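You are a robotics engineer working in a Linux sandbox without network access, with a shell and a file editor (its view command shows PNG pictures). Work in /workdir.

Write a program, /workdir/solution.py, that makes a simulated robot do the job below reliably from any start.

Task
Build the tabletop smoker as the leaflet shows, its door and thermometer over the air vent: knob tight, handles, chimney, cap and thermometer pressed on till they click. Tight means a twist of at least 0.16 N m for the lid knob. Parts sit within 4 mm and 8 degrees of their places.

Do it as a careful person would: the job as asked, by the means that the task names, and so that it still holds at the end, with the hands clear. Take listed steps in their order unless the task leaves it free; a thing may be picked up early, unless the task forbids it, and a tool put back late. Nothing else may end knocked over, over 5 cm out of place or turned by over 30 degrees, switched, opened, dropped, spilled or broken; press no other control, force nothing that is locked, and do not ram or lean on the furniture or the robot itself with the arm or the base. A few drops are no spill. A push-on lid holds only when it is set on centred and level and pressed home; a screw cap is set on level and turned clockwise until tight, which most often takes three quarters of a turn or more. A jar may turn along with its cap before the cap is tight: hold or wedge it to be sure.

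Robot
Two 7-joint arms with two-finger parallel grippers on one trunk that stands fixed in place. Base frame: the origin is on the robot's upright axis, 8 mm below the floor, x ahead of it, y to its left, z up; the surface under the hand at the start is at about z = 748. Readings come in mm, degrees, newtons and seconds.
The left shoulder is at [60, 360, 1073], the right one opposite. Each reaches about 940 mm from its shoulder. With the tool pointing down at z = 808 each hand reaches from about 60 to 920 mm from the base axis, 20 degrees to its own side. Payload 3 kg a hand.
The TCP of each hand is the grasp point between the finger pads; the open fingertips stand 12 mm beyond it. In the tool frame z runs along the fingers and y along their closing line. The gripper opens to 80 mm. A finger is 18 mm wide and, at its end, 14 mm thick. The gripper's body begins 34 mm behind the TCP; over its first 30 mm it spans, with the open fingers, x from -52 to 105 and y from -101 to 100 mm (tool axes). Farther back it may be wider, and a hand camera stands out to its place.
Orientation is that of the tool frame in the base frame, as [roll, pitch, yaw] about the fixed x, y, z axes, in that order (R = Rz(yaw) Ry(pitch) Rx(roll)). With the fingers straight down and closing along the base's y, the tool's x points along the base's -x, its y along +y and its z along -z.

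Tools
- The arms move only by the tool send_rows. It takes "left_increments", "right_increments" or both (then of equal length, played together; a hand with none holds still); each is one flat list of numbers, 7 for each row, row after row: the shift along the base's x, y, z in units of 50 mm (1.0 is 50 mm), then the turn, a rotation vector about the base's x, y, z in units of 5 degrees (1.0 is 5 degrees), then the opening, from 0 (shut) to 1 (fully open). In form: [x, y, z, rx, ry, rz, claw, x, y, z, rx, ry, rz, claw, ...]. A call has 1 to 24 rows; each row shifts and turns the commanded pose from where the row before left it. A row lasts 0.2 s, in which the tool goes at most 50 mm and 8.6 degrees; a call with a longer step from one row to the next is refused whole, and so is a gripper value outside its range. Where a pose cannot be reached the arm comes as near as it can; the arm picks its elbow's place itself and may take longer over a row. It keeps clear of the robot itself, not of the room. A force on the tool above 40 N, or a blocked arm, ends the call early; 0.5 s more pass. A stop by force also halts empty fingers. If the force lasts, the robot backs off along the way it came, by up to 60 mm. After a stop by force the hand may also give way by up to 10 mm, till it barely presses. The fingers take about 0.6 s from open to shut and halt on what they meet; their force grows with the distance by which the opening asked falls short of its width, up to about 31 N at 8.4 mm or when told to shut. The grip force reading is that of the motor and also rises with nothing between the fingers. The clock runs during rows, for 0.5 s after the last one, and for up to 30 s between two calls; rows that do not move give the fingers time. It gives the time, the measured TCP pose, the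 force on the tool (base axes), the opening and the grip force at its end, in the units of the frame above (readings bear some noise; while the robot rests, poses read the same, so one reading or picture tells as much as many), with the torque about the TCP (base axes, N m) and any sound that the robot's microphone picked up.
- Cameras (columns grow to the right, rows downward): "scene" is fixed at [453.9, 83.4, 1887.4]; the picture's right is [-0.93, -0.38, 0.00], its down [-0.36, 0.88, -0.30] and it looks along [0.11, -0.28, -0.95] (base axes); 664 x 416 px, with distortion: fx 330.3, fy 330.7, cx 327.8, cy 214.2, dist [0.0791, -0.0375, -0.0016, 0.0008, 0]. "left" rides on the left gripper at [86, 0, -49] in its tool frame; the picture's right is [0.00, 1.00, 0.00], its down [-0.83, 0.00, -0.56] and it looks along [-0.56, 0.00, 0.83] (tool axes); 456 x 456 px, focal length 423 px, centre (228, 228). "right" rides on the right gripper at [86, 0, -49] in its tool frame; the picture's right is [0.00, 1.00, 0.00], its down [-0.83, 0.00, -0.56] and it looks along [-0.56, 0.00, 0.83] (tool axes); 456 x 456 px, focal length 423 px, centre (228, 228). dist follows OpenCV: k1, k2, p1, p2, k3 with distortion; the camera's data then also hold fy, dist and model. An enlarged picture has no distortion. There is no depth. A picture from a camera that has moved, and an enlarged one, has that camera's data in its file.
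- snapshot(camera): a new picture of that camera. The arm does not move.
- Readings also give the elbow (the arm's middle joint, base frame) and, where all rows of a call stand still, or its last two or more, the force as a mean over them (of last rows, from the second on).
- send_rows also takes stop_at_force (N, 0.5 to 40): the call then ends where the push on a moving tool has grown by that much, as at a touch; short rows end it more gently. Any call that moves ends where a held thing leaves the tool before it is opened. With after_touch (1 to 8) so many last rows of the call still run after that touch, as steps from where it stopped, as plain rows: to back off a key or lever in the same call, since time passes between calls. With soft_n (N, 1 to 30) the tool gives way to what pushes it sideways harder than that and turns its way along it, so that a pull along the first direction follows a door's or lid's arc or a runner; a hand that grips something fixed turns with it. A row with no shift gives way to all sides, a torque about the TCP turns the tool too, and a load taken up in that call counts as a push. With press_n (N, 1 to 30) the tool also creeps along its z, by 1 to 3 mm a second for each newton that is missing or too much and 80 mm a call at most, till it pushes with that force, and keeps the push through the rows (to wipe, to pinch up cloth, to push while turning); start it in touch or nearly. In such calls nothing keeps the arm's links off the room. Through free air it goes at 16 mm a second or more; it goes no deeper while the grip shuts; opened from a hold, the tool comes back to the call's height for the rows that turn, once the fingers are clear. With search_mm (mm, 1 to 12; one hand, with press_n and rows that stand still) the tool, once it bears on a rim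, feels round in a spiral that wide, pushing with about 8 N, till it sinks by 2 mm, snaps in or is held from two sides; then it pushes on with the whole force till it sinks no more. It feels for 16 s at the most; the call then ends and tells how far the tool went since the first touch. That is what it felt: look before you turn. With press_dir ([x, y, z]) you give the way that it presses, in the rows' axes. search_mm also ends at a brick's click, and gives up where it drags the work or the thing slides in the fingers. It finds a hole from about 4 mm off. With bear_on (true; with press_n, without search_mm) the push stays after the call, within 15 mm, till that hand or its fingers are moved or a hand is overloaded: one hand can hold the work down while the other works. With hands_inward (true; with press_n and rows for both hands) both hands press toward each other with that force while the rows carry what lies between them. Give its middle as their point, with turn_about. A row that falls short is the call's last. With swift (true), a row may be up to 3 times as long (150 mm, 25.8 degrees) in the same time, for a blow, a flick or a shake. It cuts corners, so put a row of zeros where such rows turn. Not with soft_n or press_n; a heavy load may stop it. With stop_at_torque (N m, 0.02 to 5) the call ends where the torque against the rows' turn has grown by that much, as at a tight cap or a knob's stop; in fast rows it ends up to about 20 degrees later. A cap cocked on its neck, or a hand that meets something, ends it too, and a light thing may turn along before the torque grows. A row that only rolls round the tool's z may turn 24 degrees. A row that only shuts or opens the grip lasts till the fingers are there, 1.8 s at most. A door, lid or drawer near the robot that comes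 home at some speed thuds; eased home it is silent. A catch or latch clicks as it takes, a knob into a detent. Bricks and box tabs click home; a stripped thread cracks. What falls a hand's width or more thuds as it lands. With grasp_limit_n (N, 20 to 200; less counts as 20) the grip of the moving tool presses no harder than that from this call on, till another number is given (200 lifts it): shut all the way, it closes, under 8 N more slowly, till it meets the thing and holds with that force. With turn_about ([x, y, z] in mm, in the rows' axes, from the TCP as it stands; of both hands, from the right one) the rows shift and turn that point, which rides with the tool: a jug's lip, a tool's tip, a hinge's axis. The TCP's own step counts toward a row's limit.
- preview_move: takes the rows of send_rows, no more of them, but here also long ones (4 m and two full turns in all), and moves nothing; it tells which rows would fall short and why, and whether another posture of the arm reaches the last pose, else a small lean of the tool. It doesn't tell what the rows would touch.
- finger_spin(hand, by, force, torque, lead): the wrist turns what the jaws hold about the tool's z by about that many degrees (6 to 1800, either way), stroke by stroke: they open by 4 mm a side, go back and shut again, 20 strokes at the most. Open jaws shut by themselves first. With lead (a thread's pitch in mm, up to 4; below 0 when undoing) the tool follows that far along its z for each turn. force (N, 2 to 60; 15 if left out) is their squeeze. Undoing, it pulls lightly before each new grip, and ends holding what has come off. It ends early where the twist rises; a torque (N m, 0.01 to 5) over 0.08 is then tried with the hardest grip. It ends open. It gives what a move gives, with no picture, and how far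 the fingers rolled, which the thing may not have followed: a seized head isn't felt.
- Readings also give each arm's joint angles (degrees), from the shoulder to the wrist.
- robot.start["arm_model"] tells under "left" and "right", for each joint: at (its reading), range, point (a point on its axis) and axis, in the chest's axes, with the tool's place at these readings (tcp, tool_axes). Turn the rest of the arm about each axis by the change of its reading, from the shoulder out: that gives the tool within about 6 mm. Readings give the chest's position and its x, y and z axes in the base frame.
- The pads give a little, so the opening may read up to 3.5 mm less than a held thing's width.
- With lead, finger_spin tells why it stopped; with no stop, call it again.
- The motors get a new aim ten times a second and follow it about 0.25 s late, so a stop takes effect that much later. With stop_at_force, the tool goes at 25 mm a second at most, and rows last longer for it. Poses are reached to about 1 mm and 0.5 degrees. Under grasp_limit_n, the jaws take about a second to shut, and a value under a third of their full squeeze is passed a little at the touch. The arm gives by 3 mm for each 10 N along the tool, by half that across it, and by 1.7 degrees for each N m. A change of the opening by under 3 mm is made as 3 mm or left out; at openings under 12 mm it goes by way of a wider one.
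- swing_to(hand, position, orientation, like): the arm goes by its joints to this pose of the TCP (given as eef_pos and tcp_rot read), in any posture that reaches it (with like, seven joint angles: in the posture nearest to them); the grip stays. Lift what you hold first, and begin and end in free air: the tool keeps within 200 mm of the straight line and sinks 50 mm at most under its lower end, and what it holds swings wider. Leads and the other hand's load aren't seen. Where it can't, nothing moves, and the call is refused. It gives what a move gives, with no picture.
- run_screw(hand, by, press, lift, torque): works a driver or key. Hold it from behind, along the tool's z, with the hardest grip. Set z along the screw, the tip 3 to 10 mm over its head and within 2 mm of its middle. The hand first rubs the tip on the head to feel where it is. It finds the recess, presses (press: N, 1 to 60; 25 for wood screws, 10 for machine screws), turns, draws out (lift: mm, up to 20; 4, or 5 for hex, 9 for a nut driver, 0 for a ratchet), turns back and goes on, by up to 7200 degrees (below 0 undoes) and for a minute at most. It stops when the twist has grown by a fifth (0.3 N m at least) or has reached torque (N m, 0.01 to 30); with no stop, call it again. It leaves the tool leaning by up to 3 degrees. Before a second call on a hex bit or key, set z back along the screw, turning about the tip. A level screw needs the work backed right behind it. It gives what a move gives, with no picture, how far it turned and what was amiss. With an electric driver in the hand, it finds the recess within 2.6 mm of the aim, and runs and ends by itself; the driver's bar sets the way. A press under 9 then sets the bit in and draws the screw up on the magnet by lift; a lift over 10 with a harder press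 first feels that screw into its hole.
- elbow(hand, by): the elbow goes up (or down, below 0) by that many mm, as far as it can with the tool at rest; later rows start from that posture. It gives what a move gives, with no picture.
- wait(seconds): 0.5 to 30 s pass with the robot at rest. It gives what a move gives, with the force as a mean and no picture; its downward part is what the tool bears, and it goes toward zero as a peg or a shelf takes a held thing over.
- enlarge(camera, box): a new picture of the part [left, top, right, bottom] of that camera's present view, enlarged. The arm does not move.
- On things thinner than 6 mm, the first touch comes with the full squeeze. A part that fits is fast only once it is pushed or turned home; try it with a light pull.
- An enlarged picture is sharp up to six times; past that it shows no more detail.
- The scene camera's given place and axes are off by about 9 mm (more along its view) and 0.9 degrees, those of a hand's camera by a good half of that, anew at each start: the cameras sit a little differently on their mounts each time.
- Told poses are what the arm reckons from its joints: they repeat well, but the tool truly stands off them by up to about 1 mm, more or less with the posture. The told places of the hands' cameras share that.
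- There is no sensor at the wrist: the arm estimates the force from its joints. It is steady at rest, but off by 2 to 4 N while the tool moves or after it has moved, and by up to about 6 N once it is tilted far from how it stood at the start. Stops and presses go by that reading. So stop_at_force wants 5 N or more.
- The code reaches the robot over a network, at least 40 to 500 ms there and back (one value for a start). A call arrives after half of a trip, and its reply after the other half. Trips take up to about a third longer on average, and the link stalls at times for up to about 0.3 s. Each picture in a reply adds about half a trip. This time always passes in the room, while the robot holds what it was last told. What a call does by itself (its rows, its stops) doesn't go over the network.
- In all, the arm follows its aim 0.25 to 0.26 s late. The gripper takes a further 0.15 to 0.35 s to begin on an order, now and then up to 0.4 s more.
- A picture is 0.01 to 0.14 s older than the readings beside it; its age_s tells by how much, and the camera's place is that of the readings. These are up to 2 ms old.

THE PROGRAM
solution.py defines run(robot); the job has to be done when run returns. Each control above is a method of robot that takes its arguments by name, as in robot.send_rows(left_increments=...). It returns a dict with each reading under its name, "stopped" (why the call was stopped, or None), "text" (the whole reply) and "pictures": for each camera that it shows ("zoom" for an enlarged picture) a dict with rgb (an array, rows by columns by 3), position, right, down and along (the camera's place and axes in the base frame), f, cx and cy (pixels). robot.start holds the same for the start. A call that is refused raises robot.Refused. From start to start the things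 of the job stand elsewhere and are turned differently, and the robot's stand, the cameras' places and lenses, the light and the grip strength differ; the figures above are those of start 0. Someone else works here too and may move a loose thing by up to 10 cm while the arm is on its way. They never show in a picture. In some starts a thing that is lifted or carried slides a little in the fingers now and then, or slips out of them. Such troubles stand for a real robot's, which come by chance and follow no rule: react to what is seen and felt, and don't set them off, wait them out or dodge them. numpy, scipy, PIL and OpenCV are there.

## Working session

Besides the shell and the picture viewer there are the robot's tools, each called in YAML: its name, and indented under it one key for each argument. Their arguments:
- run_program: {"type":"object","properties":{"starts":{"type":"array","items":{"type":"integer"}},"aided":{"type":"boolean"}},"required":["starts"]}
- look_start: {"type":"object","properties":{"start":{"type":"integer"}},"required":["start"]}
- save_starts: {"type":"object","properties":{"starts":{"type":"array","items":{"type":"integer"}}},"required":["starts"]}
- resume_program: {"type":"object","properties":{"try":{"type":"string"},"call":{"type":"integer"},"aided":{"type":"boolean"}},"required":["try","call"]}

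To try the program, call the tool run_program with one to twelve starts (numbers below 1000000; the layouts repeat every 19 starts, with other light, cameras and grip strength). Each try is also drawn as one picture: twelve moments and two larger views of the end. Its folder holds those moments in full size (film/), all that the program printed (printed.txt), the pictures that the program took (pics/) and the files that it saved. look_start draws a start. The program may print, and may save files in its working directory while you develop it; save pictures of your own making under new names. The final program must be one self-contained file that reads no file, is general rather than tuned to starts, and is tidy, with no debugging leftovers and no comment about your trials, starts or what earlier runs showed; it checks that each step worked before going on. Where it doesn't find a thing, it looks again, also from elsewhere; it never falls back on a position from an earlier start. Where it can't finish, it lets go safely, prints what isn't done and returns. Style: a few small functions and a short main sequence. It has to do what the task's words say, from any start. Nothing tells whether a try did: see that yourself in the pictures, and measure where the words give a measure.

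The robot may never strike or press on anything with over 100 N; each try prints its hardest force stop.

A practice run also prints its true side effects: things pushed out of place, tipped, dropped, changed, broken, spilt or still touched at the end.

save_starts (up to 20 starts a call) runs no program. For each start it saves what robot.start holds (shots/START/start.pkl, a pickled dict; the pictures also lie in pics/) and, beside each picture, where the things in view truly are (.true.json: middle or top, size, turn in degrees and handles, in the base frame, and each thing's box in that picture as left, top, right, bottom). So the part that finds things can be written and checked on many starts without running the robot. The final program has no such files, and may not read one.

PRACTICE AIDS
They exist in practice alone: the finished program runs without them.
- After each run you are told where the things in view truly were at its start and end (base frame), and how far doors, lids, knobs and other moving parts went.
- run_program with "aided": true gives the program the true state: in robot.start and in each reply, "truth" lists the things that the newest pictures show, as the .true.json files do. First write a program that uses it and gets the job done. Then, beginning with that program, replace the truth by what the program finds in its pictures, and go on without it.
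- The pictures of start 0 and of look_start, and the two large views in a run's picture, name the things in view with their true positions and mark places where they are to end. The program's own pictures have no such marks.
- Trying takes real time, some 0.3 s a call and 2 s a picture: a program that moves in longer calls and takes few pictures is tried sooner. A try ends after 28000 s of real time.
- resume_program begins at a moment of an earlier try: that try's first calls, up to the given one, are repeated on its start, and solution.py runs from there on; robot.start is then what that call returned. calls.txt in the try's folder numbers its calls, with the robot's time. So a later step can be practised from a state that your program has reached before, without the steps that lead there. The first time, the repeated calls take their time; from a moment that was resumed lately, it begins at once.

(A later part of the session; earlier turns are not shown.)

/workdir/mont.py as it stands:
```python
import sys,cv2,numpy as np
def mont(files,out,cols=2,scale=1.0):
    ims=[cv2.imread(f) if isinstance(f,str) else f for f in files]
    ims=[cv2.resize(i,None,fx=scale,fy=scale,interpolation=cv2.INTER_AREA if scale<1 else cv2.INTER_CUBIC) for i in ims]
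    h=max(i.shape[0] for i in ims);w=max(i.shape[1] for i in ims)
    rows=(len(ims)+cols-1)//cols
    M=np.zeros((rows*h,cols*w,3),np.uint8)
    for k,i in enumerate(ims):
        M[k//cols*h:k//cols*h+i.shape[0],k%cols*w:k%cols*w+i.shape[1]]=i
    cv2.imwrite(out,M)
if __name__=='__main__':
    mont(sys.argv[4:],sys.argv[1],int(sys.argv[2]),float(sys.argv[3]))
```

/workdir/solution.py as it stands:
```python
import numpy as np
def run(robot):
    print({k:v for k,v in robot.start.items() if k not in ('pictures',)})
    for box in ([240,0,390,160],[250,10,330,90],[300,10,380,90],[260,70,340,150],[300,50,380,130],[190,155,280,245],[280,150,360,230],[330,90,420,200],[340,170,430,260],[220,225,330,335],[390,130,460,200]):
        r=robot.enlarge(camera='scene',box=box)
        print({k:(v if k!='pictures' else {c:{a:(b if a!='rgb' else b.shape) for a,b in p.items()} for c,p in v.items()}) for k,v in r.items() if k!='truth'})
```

View /workdir/pics/a.png

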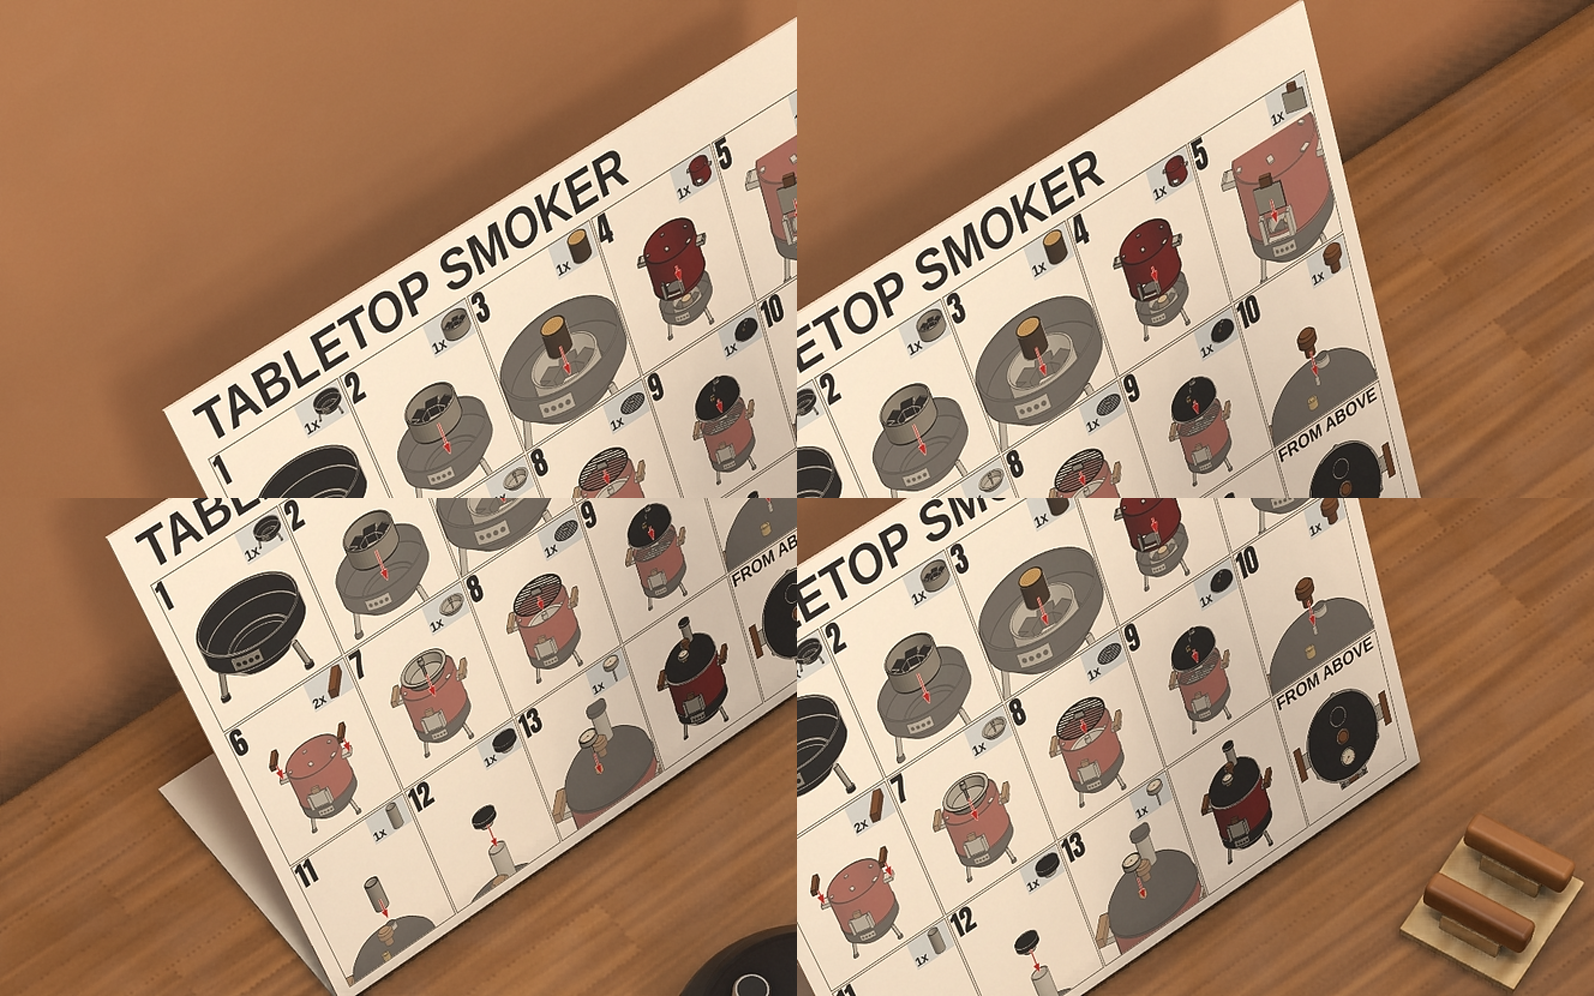

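View /workdir/pics/b.png

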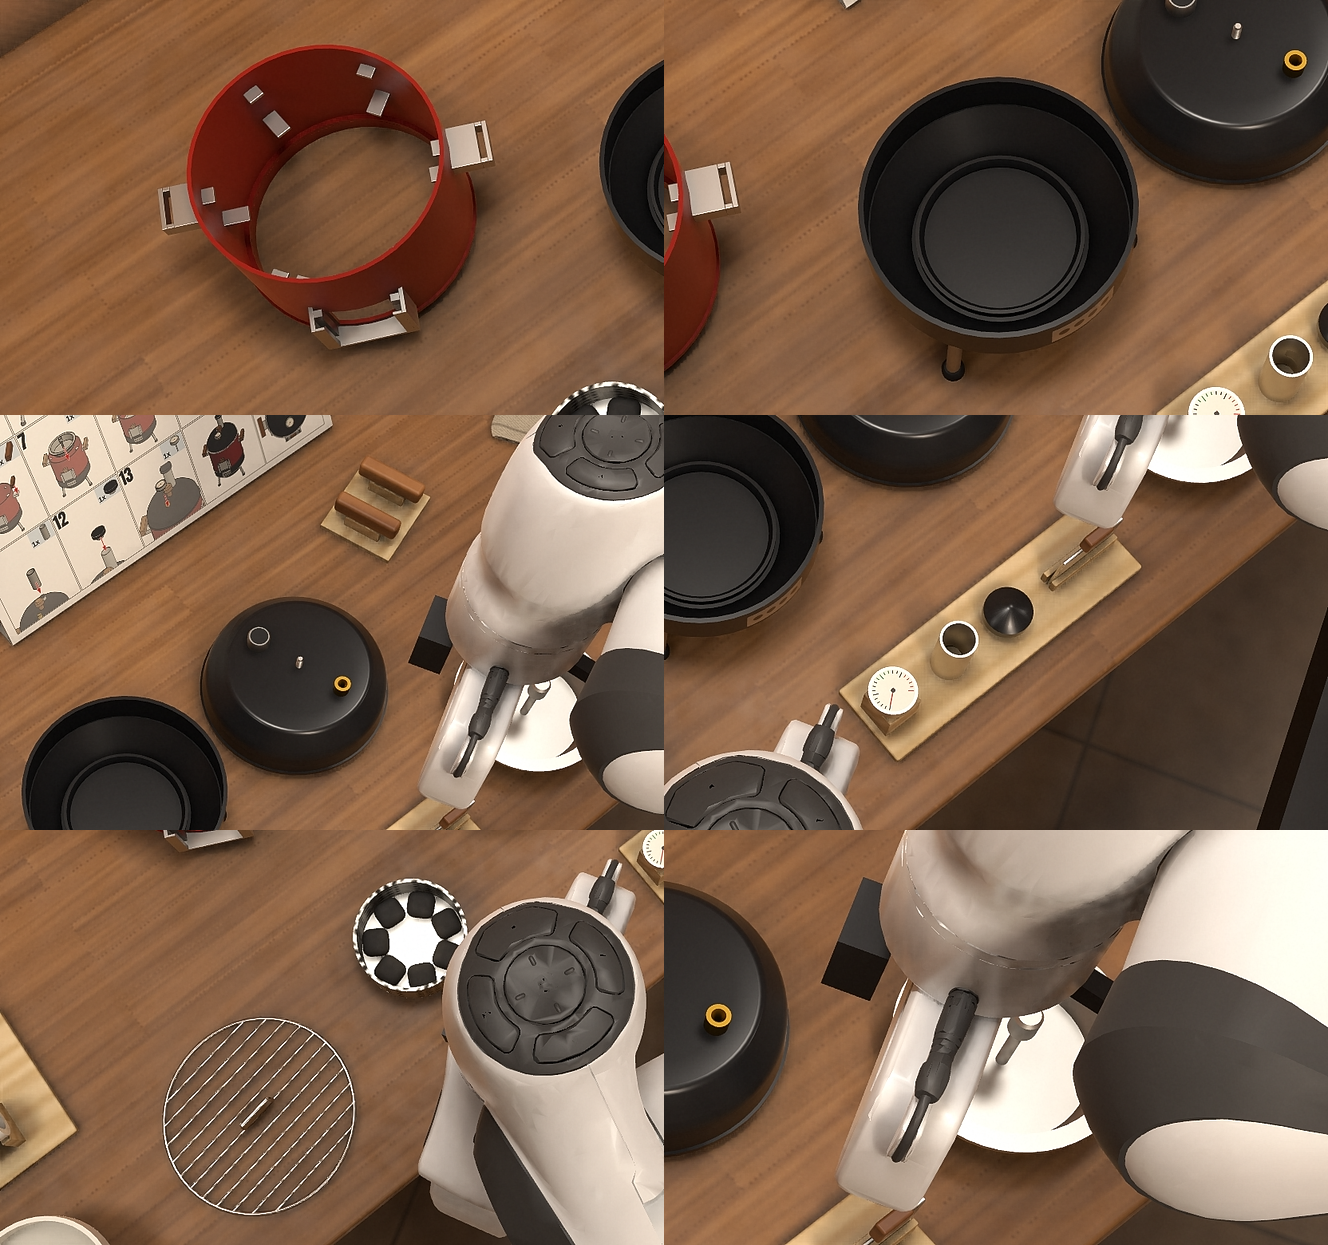

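```bash
cd /workdir; python3 mont.py pics/a.png 3 0.9 shots/{1,2,3,4,5,6,7,8,9}/pics/000_scene.png; python3 mont.py pics/b.png 3 0.9 shots/{10,11,12,13,14,15,16,17,18}/pics/000_scene.png
cat > lay.py <<'E'
import json,pickle,numpy as np
for s in range(19):
    T={}
    for c in ('scene','left','right'):
        for t in json.load(open(f'shots/{s}/pics/000_{c}.true.json'))['things']:
            T[(t['name'],tuple(t['centre']))]=t
    st=pickle.load(open(f'shots/{s}/start.pkl','rb'))
    p=st['pictures']['scene']
    print(s,'cam',p['position'],p['along'].round(2),p['f'],p['rgb'].shape[:2],'L',st['left_eef_pos'],'R',st['right_eef_pos'],st['pictures']['left']['f'],st['pictures']['left']['rgb'].shape[:2])
    print('   ',' '.join(f"{t['name'].split()[-1]}({t['centre'][0]:.0f},{t['centre'][1]:.0f},{t['yaw']:.0f})" for t in T.values()), 'z',min(t['foot_top_z'][0] for t in T.values()))
E
python3 lay.py
```

```text
0 cam [ 453.9   83.4 1887.4] [ 0.11 -0.28 -0.95] 330.3 (416, 664) L [485.3, 7.6, 1110.2] R [407.4, -364.8, 1083.6] 422.8 (456, 456)
    bowl(650,-298,-119) basket(643,-78,-129) chunk(516,-114,-111) barrel(901,-166,-144) door(372,-399,-119) pan(337,-559,-125) grate(705,111,-109) lid(553,-492,-100) handle(552,-691,-99) handle(544,-741,-99) chimney(437,-284,-119) cap(410,-334,-119) thermometer(467,-231,-119) stand(415,-323,-119) z 748.0
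1 cam [ 419.6 -788.1 1425.1] [ 0.27  0.76 -0.59] 447.6 (416, 664) L [605.9, 256.0, 1138.6] R [516.6, -117.3, 1112.5] 422.8 (456, 456)
    bowl(725,56,-79) basket(524,192,-79) chunk(523,85,-79) barrel(689,309,-79) door(574,-198,-79) pan(648,-340,-79) grate(534,417,-55) lid(783,-162,-79) handle(896,-315,-104) handle(884,-364,-104) knob(831,-423,33) chimney(552,-68,-79) cap(562,-124,-79) thermometer(541,-8,-79) stand(560,-112,-79) z 747.0
2 cam [ 427.5   41.5 1913.4] [ 0.18 -0.   -0.98] 412.4 (416, 664) L [483.6, 226.1, 1079.2] R [608.0, -251.4, 1126.8] 422.8 (456, 456)
    bowl(739,35,-62) basket(519,130,-83) chunk(487,-3,-160) barrel(679,260,-78) door(577,-250,-78) pan(661,-397,-77) grate(497,354,-68) lid(792,-196,-53) handle(898,-354,-106) handle(885,-402,-106) knob(949,-452,66) chimney(551,-120,-78) cap(563,-176,-78) thermometer(539,-61,-78) stand(560,-164,-78) hopper(434,550,-78) z 745.0
3 cam [ 564.8 -343.5 1843.2] [ 0.08  0.3  -0.95] 357.8 (416, 664) L [442.4, 269.4, 1028.9] R [505.7, -162.8, 1065.2] 422.8 (456, 456)
    bowl(735,59,-70) basket(540,161,-62) chunk(523,15,-78) barrel(729,331,-50) door(636,-242,-70) pan(735,-442,-51) grate(467,372,-60) lid(808,-158,-59) handle(904,-326,-55) handle(933,-367,-55) knob(680,-319,-39) chimney(593,-117,-70) cap(612,-171,-70) thermometer(573,-60,-70) stand(608,-159,-70) hopper(379,558,-70) z 735.0
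4 cam [ 546.2 -601.8 1721.9] [ 0.14  0.5  -0.86] 366.3 (416, 664) L [602.7, 309.8, 1099.8] R [487.0, -179.8, 1116.3] 422.8 (456, 456)
    bowl(753,32,-81) basket(554,167,-86) chunk(517,25,19) barrel(724,286,-81) door(597,-219,-81) pan(764,-495,131) grate(545,388,-71) lid(806,-187,-81) handle(870,-324,-68) handle(889,-370,-68) chimney(577,-88,-81) cap(586,-144,-81) thermometer(568,-28,-81) stand(584,-132,-81) spout(639,594,88) hopper(493,587,-81) z 732.0
5 cam [ 350.5  211.6 1877.6] [ 0.34 -0.11 -0.93] 472.3 (416, 664) L [584.2, 341.2, 1127.9] R [520.2, -82.7, 1131.8] 422.8 (456, 456)
    bowl(725,119,-67) basket(499,232,-75) chunk(494,47,154) barrel(656,361,-75) door(597,-183,-78) pan(715,-393,87) grate(469,446,-65) lid(783,-102,-75) handle(912,-258,-81) handle(920,-307,-81) knob(767,-229,-50) chimney(571,-53,-78) cap(583,-109,-78) thermometer(559,6,-78) stand(580,-97,-78) z 746.0
6 cam [ 354.8   65.4 1874.2] [ 0.25 -0.09 -0.96] 341.5 (416, 664) L [585.3, 183.7, 1040.2] R [552.4, -231.9, 1121.4] 422.8 (456, 456)
    bowl(726,-34,-62) basket(578,114,-51) chunk(509,10,-63) barrel(823,218,-66) door(642,-291,-66) pan(743,-522,50) grate(512,315,-68) lid(798,-253,-72) handle(925,-408,-91) handle(925,-458,-91) knob(729,-346,-46) chimney(590,-169,-66) cap(613,-221,-66) thermometer(567,-113,-66) stand(608,-210,-66) spout(594,525,91) z 744.0
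7 cam [ 410.9  -57.5 1927.5] [ 0.21 -0.07 -0.97] 327.6 (416, 664) L [536.4, 228.3, 1112.8] R [514.4, -322.5, 1101.0] 422.8 (456, 456)
    bowl(747,-75,-79) basket(551,7,-53) chunk(518,-89,-139) barrel(847,209,-54) door(598,-331,-79) pan(778,-607,-48) grate(529,274,-69) lid(812,-300,-67) handle(910,-408,-69) handle(927,-455,-69) knob(675,-409,37) chimney(575,-200,-79) cap(586,-256,-79) thermometer(564,-141,-79) stand(583,-245,-79) z 749.0
8 cam [ 208.5 -730.3 1711.6] [ 0.36  0.39 -0.85] 361.8 (416, 664) L [664.1, 53.5, 1117.3] R [440.2, -344.0, 1113.0] 422.8 (456, 456)
    bowl(704,-257,-111) basket(624,-52,-133) chunk(508,-137,173) barrel(923,-143,-116) door(409,-390,-126) pan(360,-656,-172) grate(723,152,-103) lid(600,-465,-106) handle(617,-668,-139) handle(579,-701,-139) knob(435,-503,-164) chimney(488,-283,-126) cap(454,-330,-126) thermometer(524,-235,-126) stand(461,-320,-126) z 745.0
9 cam [ 307.2 -315.1 2324.4] [ 0.19  0.27 -0.94] 560.1 (416, 664) L [456.4, 363.1, 1101.3] R [414.7, -584.6, 1059.2] 422.8 (456, 456)
    bowl(699,137,-73) basket(501,248,-79) chunk(501,79,54) barrel(807,378,-69) door(651,-146,-54) pan(736,-378,138) grate(443,461,-63) lid(782,-73,-73) handle(876,-208,-73) handle(890,-256,-73) knob(816,-292,144) chimney(575,-37,-54) cap(608,-84,-54) thermometer(541,12,-54) hopper(363,650,-73) z 744.0
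10 cam [ 305.1 -338.  2166.2] [ 0.24  0.26 -0.93] 528.8 (416, 664) L [525.5, 241.8, 1091.5] R [636.1, -157.2, 1056.7] 422.8 (456, 456)
    bowl(740,60,-80) basket(598,215,-51) chunk(495,119,-12) barrel(846,302,-60) door(595,-224,-80) pan(681,-417,-116) grate(543,410,-72) lid(794,-159,-80) handle(916,-298,-102) handle(906,-347,-102) knob(737,-262,-84) chimney(573,-93,-80) cap(583,-149,-80) thermometer(563,-34,-80) stand(581,-137,-80) rest(911,-323,-102) z 747.0
11 cam [ 378.7  300.8 2175.5] [ 0.15 -0.3  -0.94] 459.7 (416, 664) L [623.9, 135.9, 1084.4] R [488.8, -400.9, 1027.4] 422.8 (456, 456)
    bowl(700,-161,-115) basket(673,61,-105) chunk(552,78,171) barrel(888,29,-104) door(420,-295,-115) pan(384,-529,-151) grate(727,251,-105) lid(613,-375,-111) handle(621,-558,-99) handle(614,-607,-99) knob(326,-391,36) chimney(477,-176,-115) cap(453,-228,-115) thermometer(504,-122,-115) stand(458,-217,-115) rest(617,-583,-99) z 740.0
12 cam [ 387.8 -180.6 2228.7] [ 0.19  0.13 -0.97] 560.1 (416, 664) L [547.0, 306.8, 1092.4] R [481.1, -220.4, 1071.5] 422.8 (456, 456)
    bowl(729,30,-72) basket(513,140,-72) chunk(482,18,86) barrel(663,277,-72) door(610,-241,-72) pan(693,-387,50) grate(472,352,-62) lid(813,-179,-72) handle(899,-338,-62) handle(922,-383,-62) knob(830,-456,-177) chimney(572,-114,-72) cap(589,-168,-72) thermometer(555,-56,-72) stand(586,-157,-72) hopper(391,542,-72) z 735.0
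13 cam [ 470.4  -11.6 1898.9] [ 0.14 -0.15 -0.98] 362.6 (416, 664) L [408.4, 40.7, 1052.9] R [447.8, -478.8, 1114.3] 422.8 (456, 456)
    bowl(682,-268,-90) basket(634,-89,-81) chunk(509,-93,-107) barrel(865,-109,-101) door(379,-416,-121) pan(359,-692,-103) grate(668,134,-103) lid(578,-492,-113) handle(548,-634,-83) handle(554,-684,-83) knob(570,-755,70) chimney(449,-303,-121) cap(419,-352,-121) thermometer(480,-252,-121) stand(426,-342,-121) rest(551,-659,-83) z 738.0
14 cam [ 705.3  470.2 1587.2] [-0.06 -0.66 -0.75] 356.2 (416, 664) L [408.3, 41.2, 1076.1] R [438.6, -530.1, 1133.0] 422.8 (456, 456)
    bowl(682,-287,-118) basket(688,-65,-129) chunk(553,-140,-91) barrel(899,-136,-94) door(406,-392,-118) pan(381,-555,-104) grate(732,122,-108) lid(589,-493,-113) handle(580,-693,-117) handle(557,-738,-117) knob(466,-701,28) chimney(470,-276,-118) cap(443,-326,-118) thermometer(498,-223,-118) stand(448,-316,-118) rest(569,-716,-117) z 742.0
15 cam [ 597.7  303.1 1856.1] [ 0.09 -0.29 -0.95] 328.8 (416, 664) L [539.7, 221.7, 1093.0] R [472.9, -237.5, 1048.8] 422.8 (456, 456)
    bowl(789,-62,-113) basket(704,129,-93) chunk(597,52,-142) barrel(899,168,-113) door(516,-207,-115) pan(491,-366,-159) grate(821,336,-101) lid(716,-276,-113) handle(718,-438,-112) handle(699,-484,-112) knob(534,-506,126) chimney(574,-88,-115) cap(550,-139,-115) thermometer(600,-33,-115) stand(555,-128,-115) rest(709,-461,-112) z 738.0
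16 cam [ 500.   -21.4 1902.5] [ 0.18  0.05 -0.98] 516.1 (416, 664) L [489.7, 241.0, 1044.4] R [479.3, -210.4, 1132.7] 422.8 (456, 456)
    bowl(738,48,-81) basket(569,216,-66) chunk(487,135,52) barrel(840,236,-59) door(579,-201,-81) pan(643,-409,64) grate(535,406,-71) lid(789,-172,-81) handle(829,-350,-56) handle(857,-392,-56) knob(900,-300,-120) chimney(561,-70,-81) cap(569,-127,-81) thermometer(553,-10,-81) stand(567,-115,-81) hopper(485,606,-81) z 747.0
17 cam [ 177.8 -242.1 2168.3] [ 0.31  0.16 -0.94] 560.1 (416, 664) L [456.1, 278.3, 1115.0] R [619.0, -201.6, 1068.5] 422.8 (456, 456)
    bowl(766,57,-71) basket(519,151,-76) chunk(503,31,-69) barrel(678,277,-76) door(613,-208,-80) pan(667,-487,-68) grate(493,366,-66) lid(749,-195,-48) handle(918,-347,-90) handle(917,-397,-90) knob(840,-461,-37) chimney(592,-77,-80) cap(601,-133,-80) thermometer(582,-17,-80) stand(599,-121,-80) hopper(425,561,-76) z 738.0
18 cam [ 339.8  -13.8 1869.6] [ 0.28  0.   -0.96] 412.2 (416, 664) L [602.9, 209.9, 1112.3] R [618.1, -275.5, 1110.8] 422.8 (456, 456)
    bowl(741,10,-76) basket(556,118,-57) chunk(538,26,-76) barrel(782,305,-63) door(606,-253,-76) pan(706,-467,97) grate(504,348,-66) lid(803,-218,-64) handle(923,-372,-94) handle(920,-422,-94) knob(859,-314,-84) chimney(575,-124,-76) cap(589,-179,-76) thermometer(561,-65,-76) stand(586,-168,-76) z 747.0
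```

View /workdir/pics/a.png

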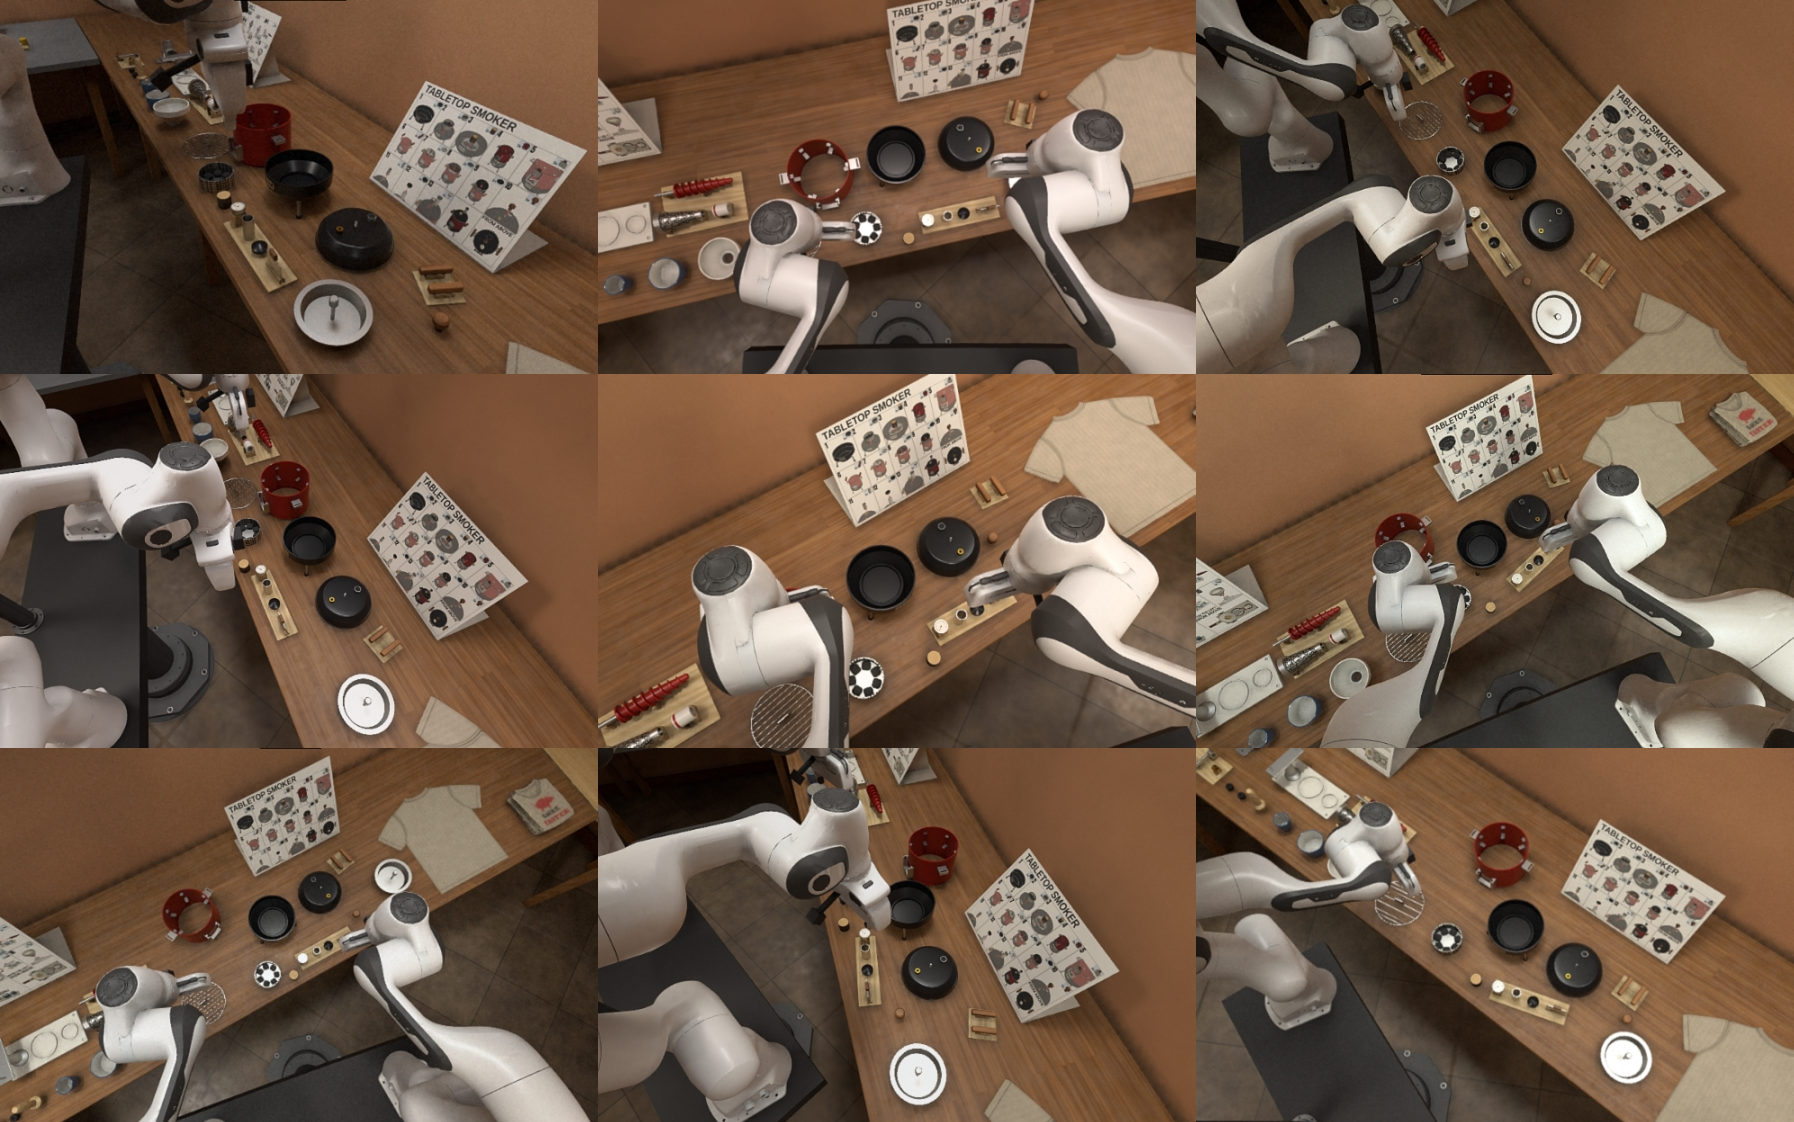

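View /workdir/pics/b.png

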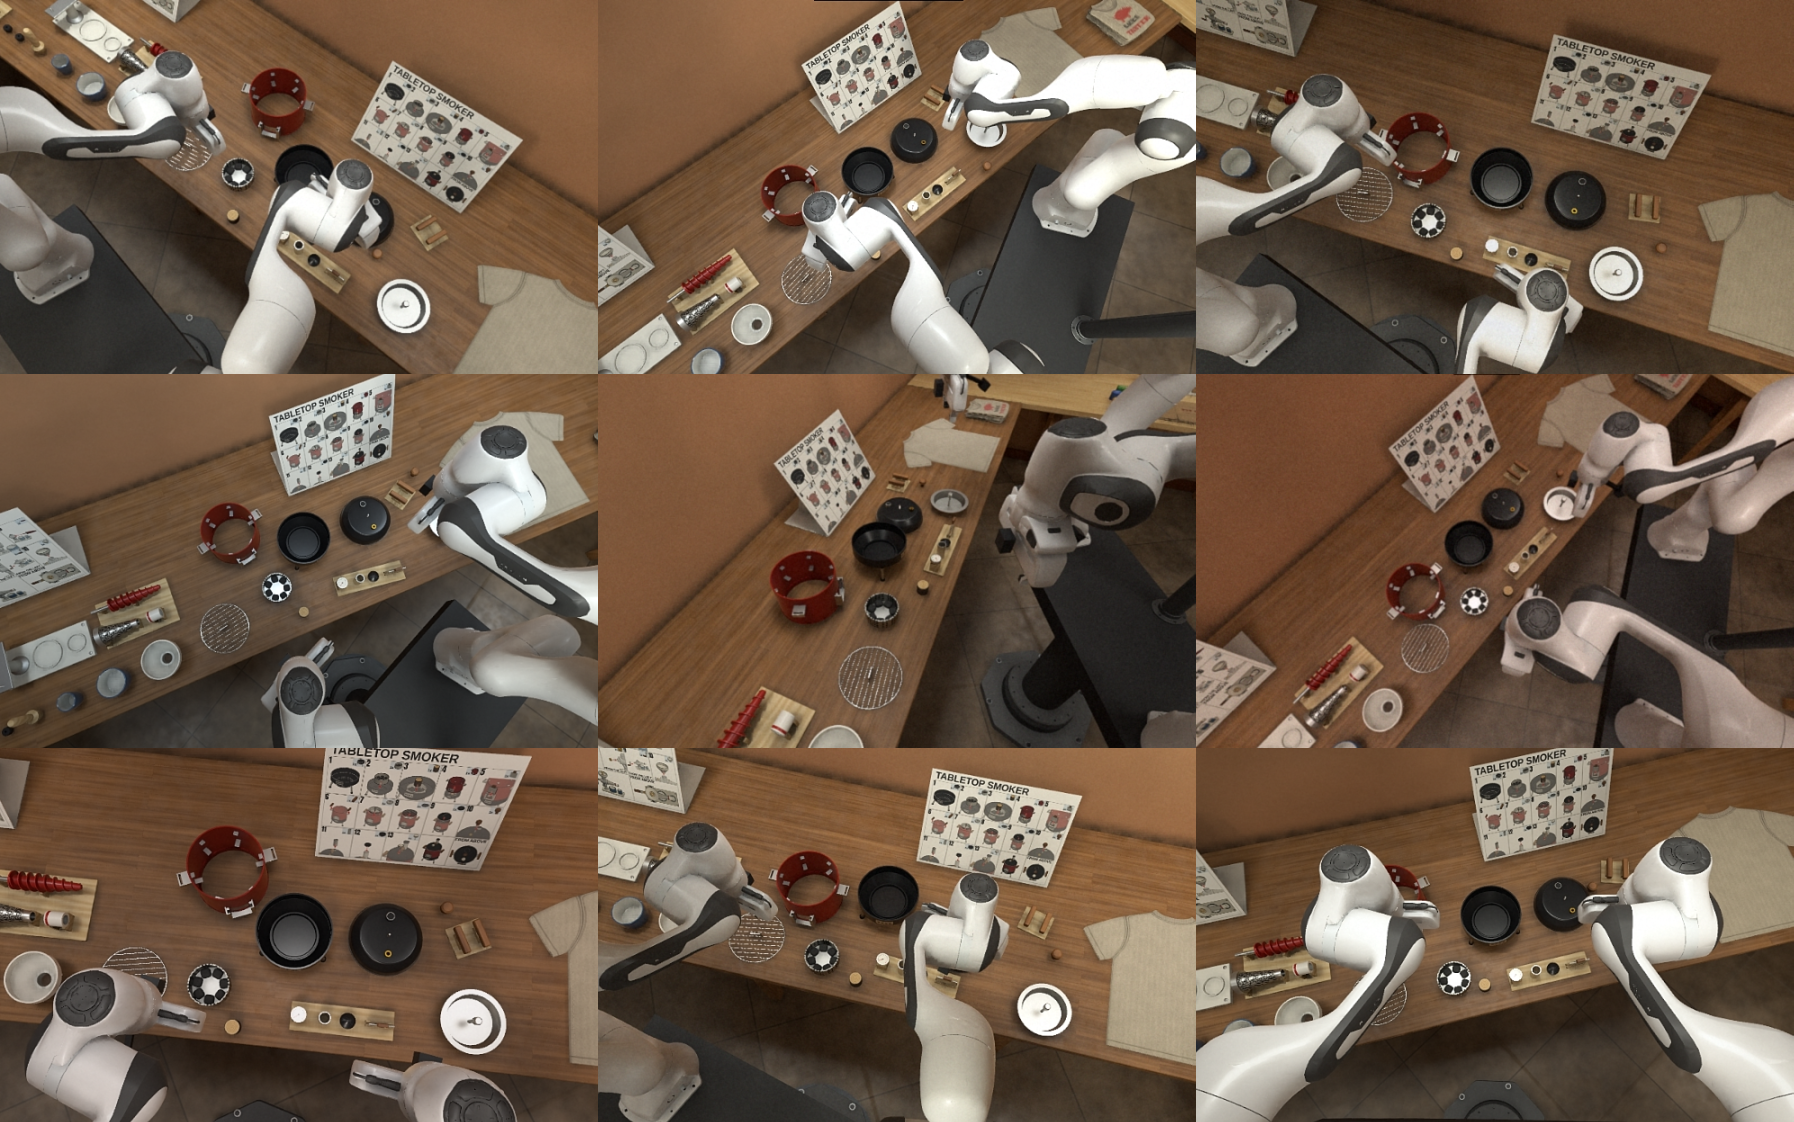

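```bash
cd /workdir; grep -ho '{"name": "[a-z ]*\(knob\|rest\)"[^}]*}' shots/{1,10,13}/pics/*.true.json | sort -u | head -5
cat > dev.py <<'E'
import numpy as np, time, pickle
from scipy.spatial.transform import Rotation as Rot
DOWN=np.diag([-1.,1,-1])
def Rz(a): return Rot.from_euler('z',a,degrees=True).as_matrix()
def Ry(a): return Rot.from_euler('y',a,degrees=True).as_matrix()
def Rx(a): return Rot.from_euler('x',a,degrees=True).as_matrix()
def ori(yaw,tilt=0,roll=0): return Rz(yaw)@Ry(-tilt)@Rx(roll)@DOWN
class Dev:
    def __init__(s,robot):
        s.r=robot; s.last=dict(robot.start); s.open={h:min(1,robot.start[h+'_width']/80) for h in('left','right')}; s.log=[]
    def upd(s,r):
        s.last.update(r); return r
    def pose(s,h): return np.array(s.last[h+'_eef_pos']),Rot.from_euler('xyz',s.last[h+'_tcp_rot'],degrees=True).as_matrix()
    def go(s,h,p,R=None,op=None,step=45,**kw):
        p0,R0=s.pose(h)
        if R is None: R=R0
        if op is not None: s.open[h]=op/80
        d=np.array(p,float)-p0; w=Rot.from_matrix(R@R0.T).as_rotvec(degrees=True)
        n=int(max(1,np.ceil(np.linalg.norm(d)/step),np.ceil(np.linalg.norm(w)/8)))
        row=list(d/n/50)+list(w/n/5)+[s.open[h]]
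        while n>0:
            r=s.upd(s.r.send_rows(**{h+'_increments':[float(x) for x in row]*min(n,24)},**kw)); n-=24
            if r['stopped']: print('STOP',r['text'][:600]); break
        return r
    def view(s,h,target,dist,R):
        along=R@np.array([-.562,0,.827]); p=np.array(target)-along*dist-R@np.array([86,0,-49.])
        r=s.go(h,p,R); print('view',h,p.round(),'err',(s.pose(h)[0]-p).round(1),'t',r['clock'])
    def snap(s,cam,tag='',box=None):
        r=s.r.snapshot(camera=cam) if box is None else s.r.enlarge(camera=cam,box=box)
        p=dict(list(r['pictures'].values())[0]); p['cam']=cam; p['tag']=tag; p['truth']=r.get('truth')
        p['tools']={h:s.pose(h) for h in ('left','right')}; p['q']={h:s.last[h+'_joint angles'] for h in ('left','right')}; p['w']={h:s.last[h+'_width'] for h in ('left','right')}
        s.log.append(p); return p
    def save(s): pickle.dump(s.log,open('log.pkl','wb'))
E
cat dev.py > solution.py; cat >> solution.py <<'E'
def run(robot):
    d=Dev(robot); t=time.time()
    r=d.go('left',[485,200,1110]); print({k:v for k,v in r.items() if k not in('truth','pictures')}, list(r['pictures']))
    print(robot.preview_move(right_increments=[12,0,0,0,0,0,1])['text'])
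    print(robot.preview_move(right_increments=[1,0,0,0,0,0,1])['text'])
    h='right'
    for tg,dist,R in [((415,-323,770),330,ori(0,-30)),((415,-323,770),330,ori(-29,10)),((415,-323,770),330,ori(60,0)),((415,-323,770),330,ori(120,0)),((415,-323,770),330,ori(151,10)),
        ((553,-492,790),330,ori(151,0)),((553,-492,790),330,ori(60,10)),((553,-492,790),330,ori(0,-30)),((553,-492,790),330,ori(-70,10)),
        ((548,-716,770),250,ori(-99,15)),((548,-716,770),250,ori(-9,10)),((548,-716,770),250,ori(-9,-34)),
        ((337,-559,780),300,ori(0,-34)),((337,-559,780),300,ori(-70,15)),
        ((650,-298,810),330,ori(-29,20)),((650,-298,810),330,ori(-29,-34)),((650,-298,810),330,ori(60,0))]:
        d.view(h,tg,dist,R); d.snap(h)
    d.go(h,[450,-100,1100],ori(0)); d.snap('scene')
    d.save(); print(time.time()-t)
E
```

```text
{"name": "handle rest", "centre": [551.0, -659.0, 748.0], "size": [90.0, 80.0, 20.0], "yaw": -83.0, "tilt": 0, "foot_top_z": [738.0, 758.0], "box": [426, 117, 462, 152]}
{"name": "handle rest", "centre": [551.0, -659.0, 748.0], "size": [90.0, 80.0, 20.0], "yaw": -83.0, "tilt": 0, "foot_top_z": [738.0, 758.0], "box": [5, 110, 115, 190]}
{"name": "handle rest", "centre": [551.0, -659.0, 748.0], "size": [90.0, 80.0, 20.0], "yaw": -83.0, "tilt": 0, "foot_top_z": [738.0, 758.0]}
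{"name": "handle rest", "centre": [911.0, -323.0, 758.0], "size": [90.0, 80.0, 20.0], "yaw": -102.0, "tilt": 0, "foot_top_z": [748.0, 768.0], "box": [455, 238, 498, 279]}
{"name": "handle rest", "centre": [911.0, -323.0, 758.0], "size": [90.0, 80.0, 20.0], "yaw": -102.0, "tilt": 0, "foot_top_z": [748.0, 768.0], "box": [50, 273, 132, 335]}
```

run_program:
  starts: [0]
  aided: true

```text
start 0: the program ran to its end; ended at 52 s after 39 calls; force stops 0; side effects: none; picture: runs/003_start0/film.png
truly, at the start (base frame, mm): fire bowl middle [650.0, -298.0, 798.0], turned -119.0 degrees; charcoal basket middle [643.0, -78.0, 769.0], turned -129.0 degrees; hickory chunk middle [516.0, -114.0, 766.0], turned -111.0 degrees; smoker barrel middle [901.0, -166.0, 814.0], turned -144.0 degrees; fire door middle [372.0, -399.0, 792.0], turned -119.0 degrees; water pan middle [337.0, -559.0, 780.0], turned -125.0 degrees; cooking grate middle [705.0, 111.0, 761.0], turned -109.0 degrees; smoker lid middle [553.0, -492.0, 783.0], turned -100.0 degrees; side handle middle [552.0, -691.0, 771.0], turned -99.0 degrees; side handle middle [544.0, -741.0, 771.0], turned -99.0 degrees; chimney middle [437.0, -284.0, 788.0], turned -119.0 degrees; chimney cap middle [410.0, -334.0, 772.0], turned -119.0 degrees; lid thermometer middle [467.0, -231.0, 784.0], turned -119.0 degrees; parts stand middle [415.0, -323.0, 771.0], turned -119.0 degrees
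truly, at the end (base frame, mm): fire bowl middle [650.0, -298.0, 798.0], turned -119.0 degrees; charcoal basket middle [643.0, -78.0, 769.0], turned -129.0 degrees; hickory chunk middle [516.0, -114.0, 766.0], turned -111.0 degrees; smoker barrel middle [901.0, -166.0, 814.0], turned -144.0 degrees; fire door middle [372.0, -399.0, 792.0], turned -119.0 degrees; water pan middle [337.0, -559.0, 780.0], turned -125.0 degrees; cooking grate middle [705.0, 111.0, 761.0], turned -109.0 degrees; smoker lid middle [553.0, -492.0, 783.0], turned -100.0 degrees; side handle middle [552.0, -691.0, 771.0], turned -99.0 degrees; side handle middle [544.0, -741.0, 771.0], turned -99.0 degrees; lid knob middle [402.0, -750.0, 765.0], turned 135.0 degrees; chimney middle [437.0, -284.0, 788.0], turned -119.0 degrees; lid thermometer middle [467.0, -231.0, 784.0], turned -119.0 degrees; parts stand middle [415.0, -323.0, 771.0], turned -119.0 degrees; hopper middle [785.0, 301.0, 785.0], turned -119.0 degrees
 375.0, 1399.1]\nright_eef_pos: [407.4, -365.0, 1083.5]\nright_tcp_rot: [180.0, 0.0, 180.0]\nright_ft_force: [0.6, -1.1, -0.2]\nright_ft_torque: [0.12, 0.1, 0.07]\nright_width: 80.0\nright_grasp_force: 0.0\nright_joint angles: [-0.8, -37.0, 0.0, 151.5, 0.0, 65.5, -0.8]\nright_elbow: [-63.9, -358.1, 1375.1]\nleft joints allow a turn about the tool's z of: [280.0, -100.0]\nchest position: [-0.0, -0.3, 1073.1]\nchest axes: [[1.0, 0.0001, 0.0], [-0.0001, 1.0, 0.0002], [0.0, -0.0002, 1.0]]", 'clock': 1.7, 'left_eef_pos': [484.3, 199.8, 1110.6], 'left_tcp_rot': [-179.8, 0.0, 180.0], 'left_ft_force': [-0.7, -1.1, 1.1], 'left_ft_torque': [0.14, 0.02, -0.03], 'left_width': 80.0, 'left_grasp_force': 0.0, 'left_joint angles': [26.1, -18.1, -5.0, 132.1, -1.5, 65.8, 21.9], 'left_elbow': [44.9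, 375.0, 1399.1], 'right_eef_pos': [407.4, -365.0, 1083.5], 'right_tcp_rot': [180.0, 0.0, 180.0], 'right_ft_force': [0.6, -1.1, -0.2], 'right_ft_torque': [0.12, 0.1, 0.07], 'right_width': 80.0, 'right_grasp_force': 0.0, 'right_joint angles': [-0.8, -37.0, 0.0, 151.5, 0.0, 65.5, -0.8], 'right_elbow': [-63.9, -358.1, 1375.1], "left joints allow a turn about the tool's z of": [280.0, -100.0], 'chest position': [-0.0, -0.3, 1073.1], 'chest axes': [[1.0, 0.0001, 0.0], [-0.0001, 1.0, 0.0002], [0.0, -0.0002, 1.0]]} []
right hand would fall short: row 1 (row 1: the arm is stretched; short by 173.0 mm and 0.0 degrees; no clear posture reaches the last pose from here)
every row is in reach
view right [ 441. -323. 1014.] err [-0.2  0.6  0.5] t 3.5
view right [ 295. -257.  973.] err [ 0.2 -0.5  0.5] t 6.5
view right [ 365. -409.  994.] err [-0.8 -0.7 -0.1] t 9.9
view right [ 465. -409.  994.] err [ 0.1 -0.2  0.1] t 12.4
view right [ 535. -389.  973.] err [-0.1  1.4 -0.1] t 14.4
view right [ 640. -540. 1014.] err [ 0.7 -0.9 -0.5] t 16.4
view right [ 485. -610.  993.] err [-0.6 -0.4  0.1] t 19.8
view right [ 579. -492. 1034.] err [-0.7 -0.7  0.1] t 22.5
view right [ 506. -363.  993.] err [0.4 0.2 0.5] t 25.5
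view right [ 563. -624.  908.] err [-0.1  0.4 -0.6] t 28.4
view right [ 468. -703.  916.] err [-0.8 -0.6  0.8] t 31.7
view right [ 591. -723.  931.] err [-19.1   3.9  -2.8] t 34.1
view right [ 380. -559.  991.] err [-0.6 -0.2  0.3] t 36.4
view right [ 292. -436.  951.] err [ 11.9 -15.4   5. ] t 39.5
view right [ 501. -216.  986.] err [-0.1  0.4  0.2] t 41.9
view right [ 687. -319. 1051.] err [ 0.5 -0.1 -0.1] t 45.1
view right [ 600. -384. 1034.] err [-0.3  1.4  0.4] t 48.5
42.59381699562073
```

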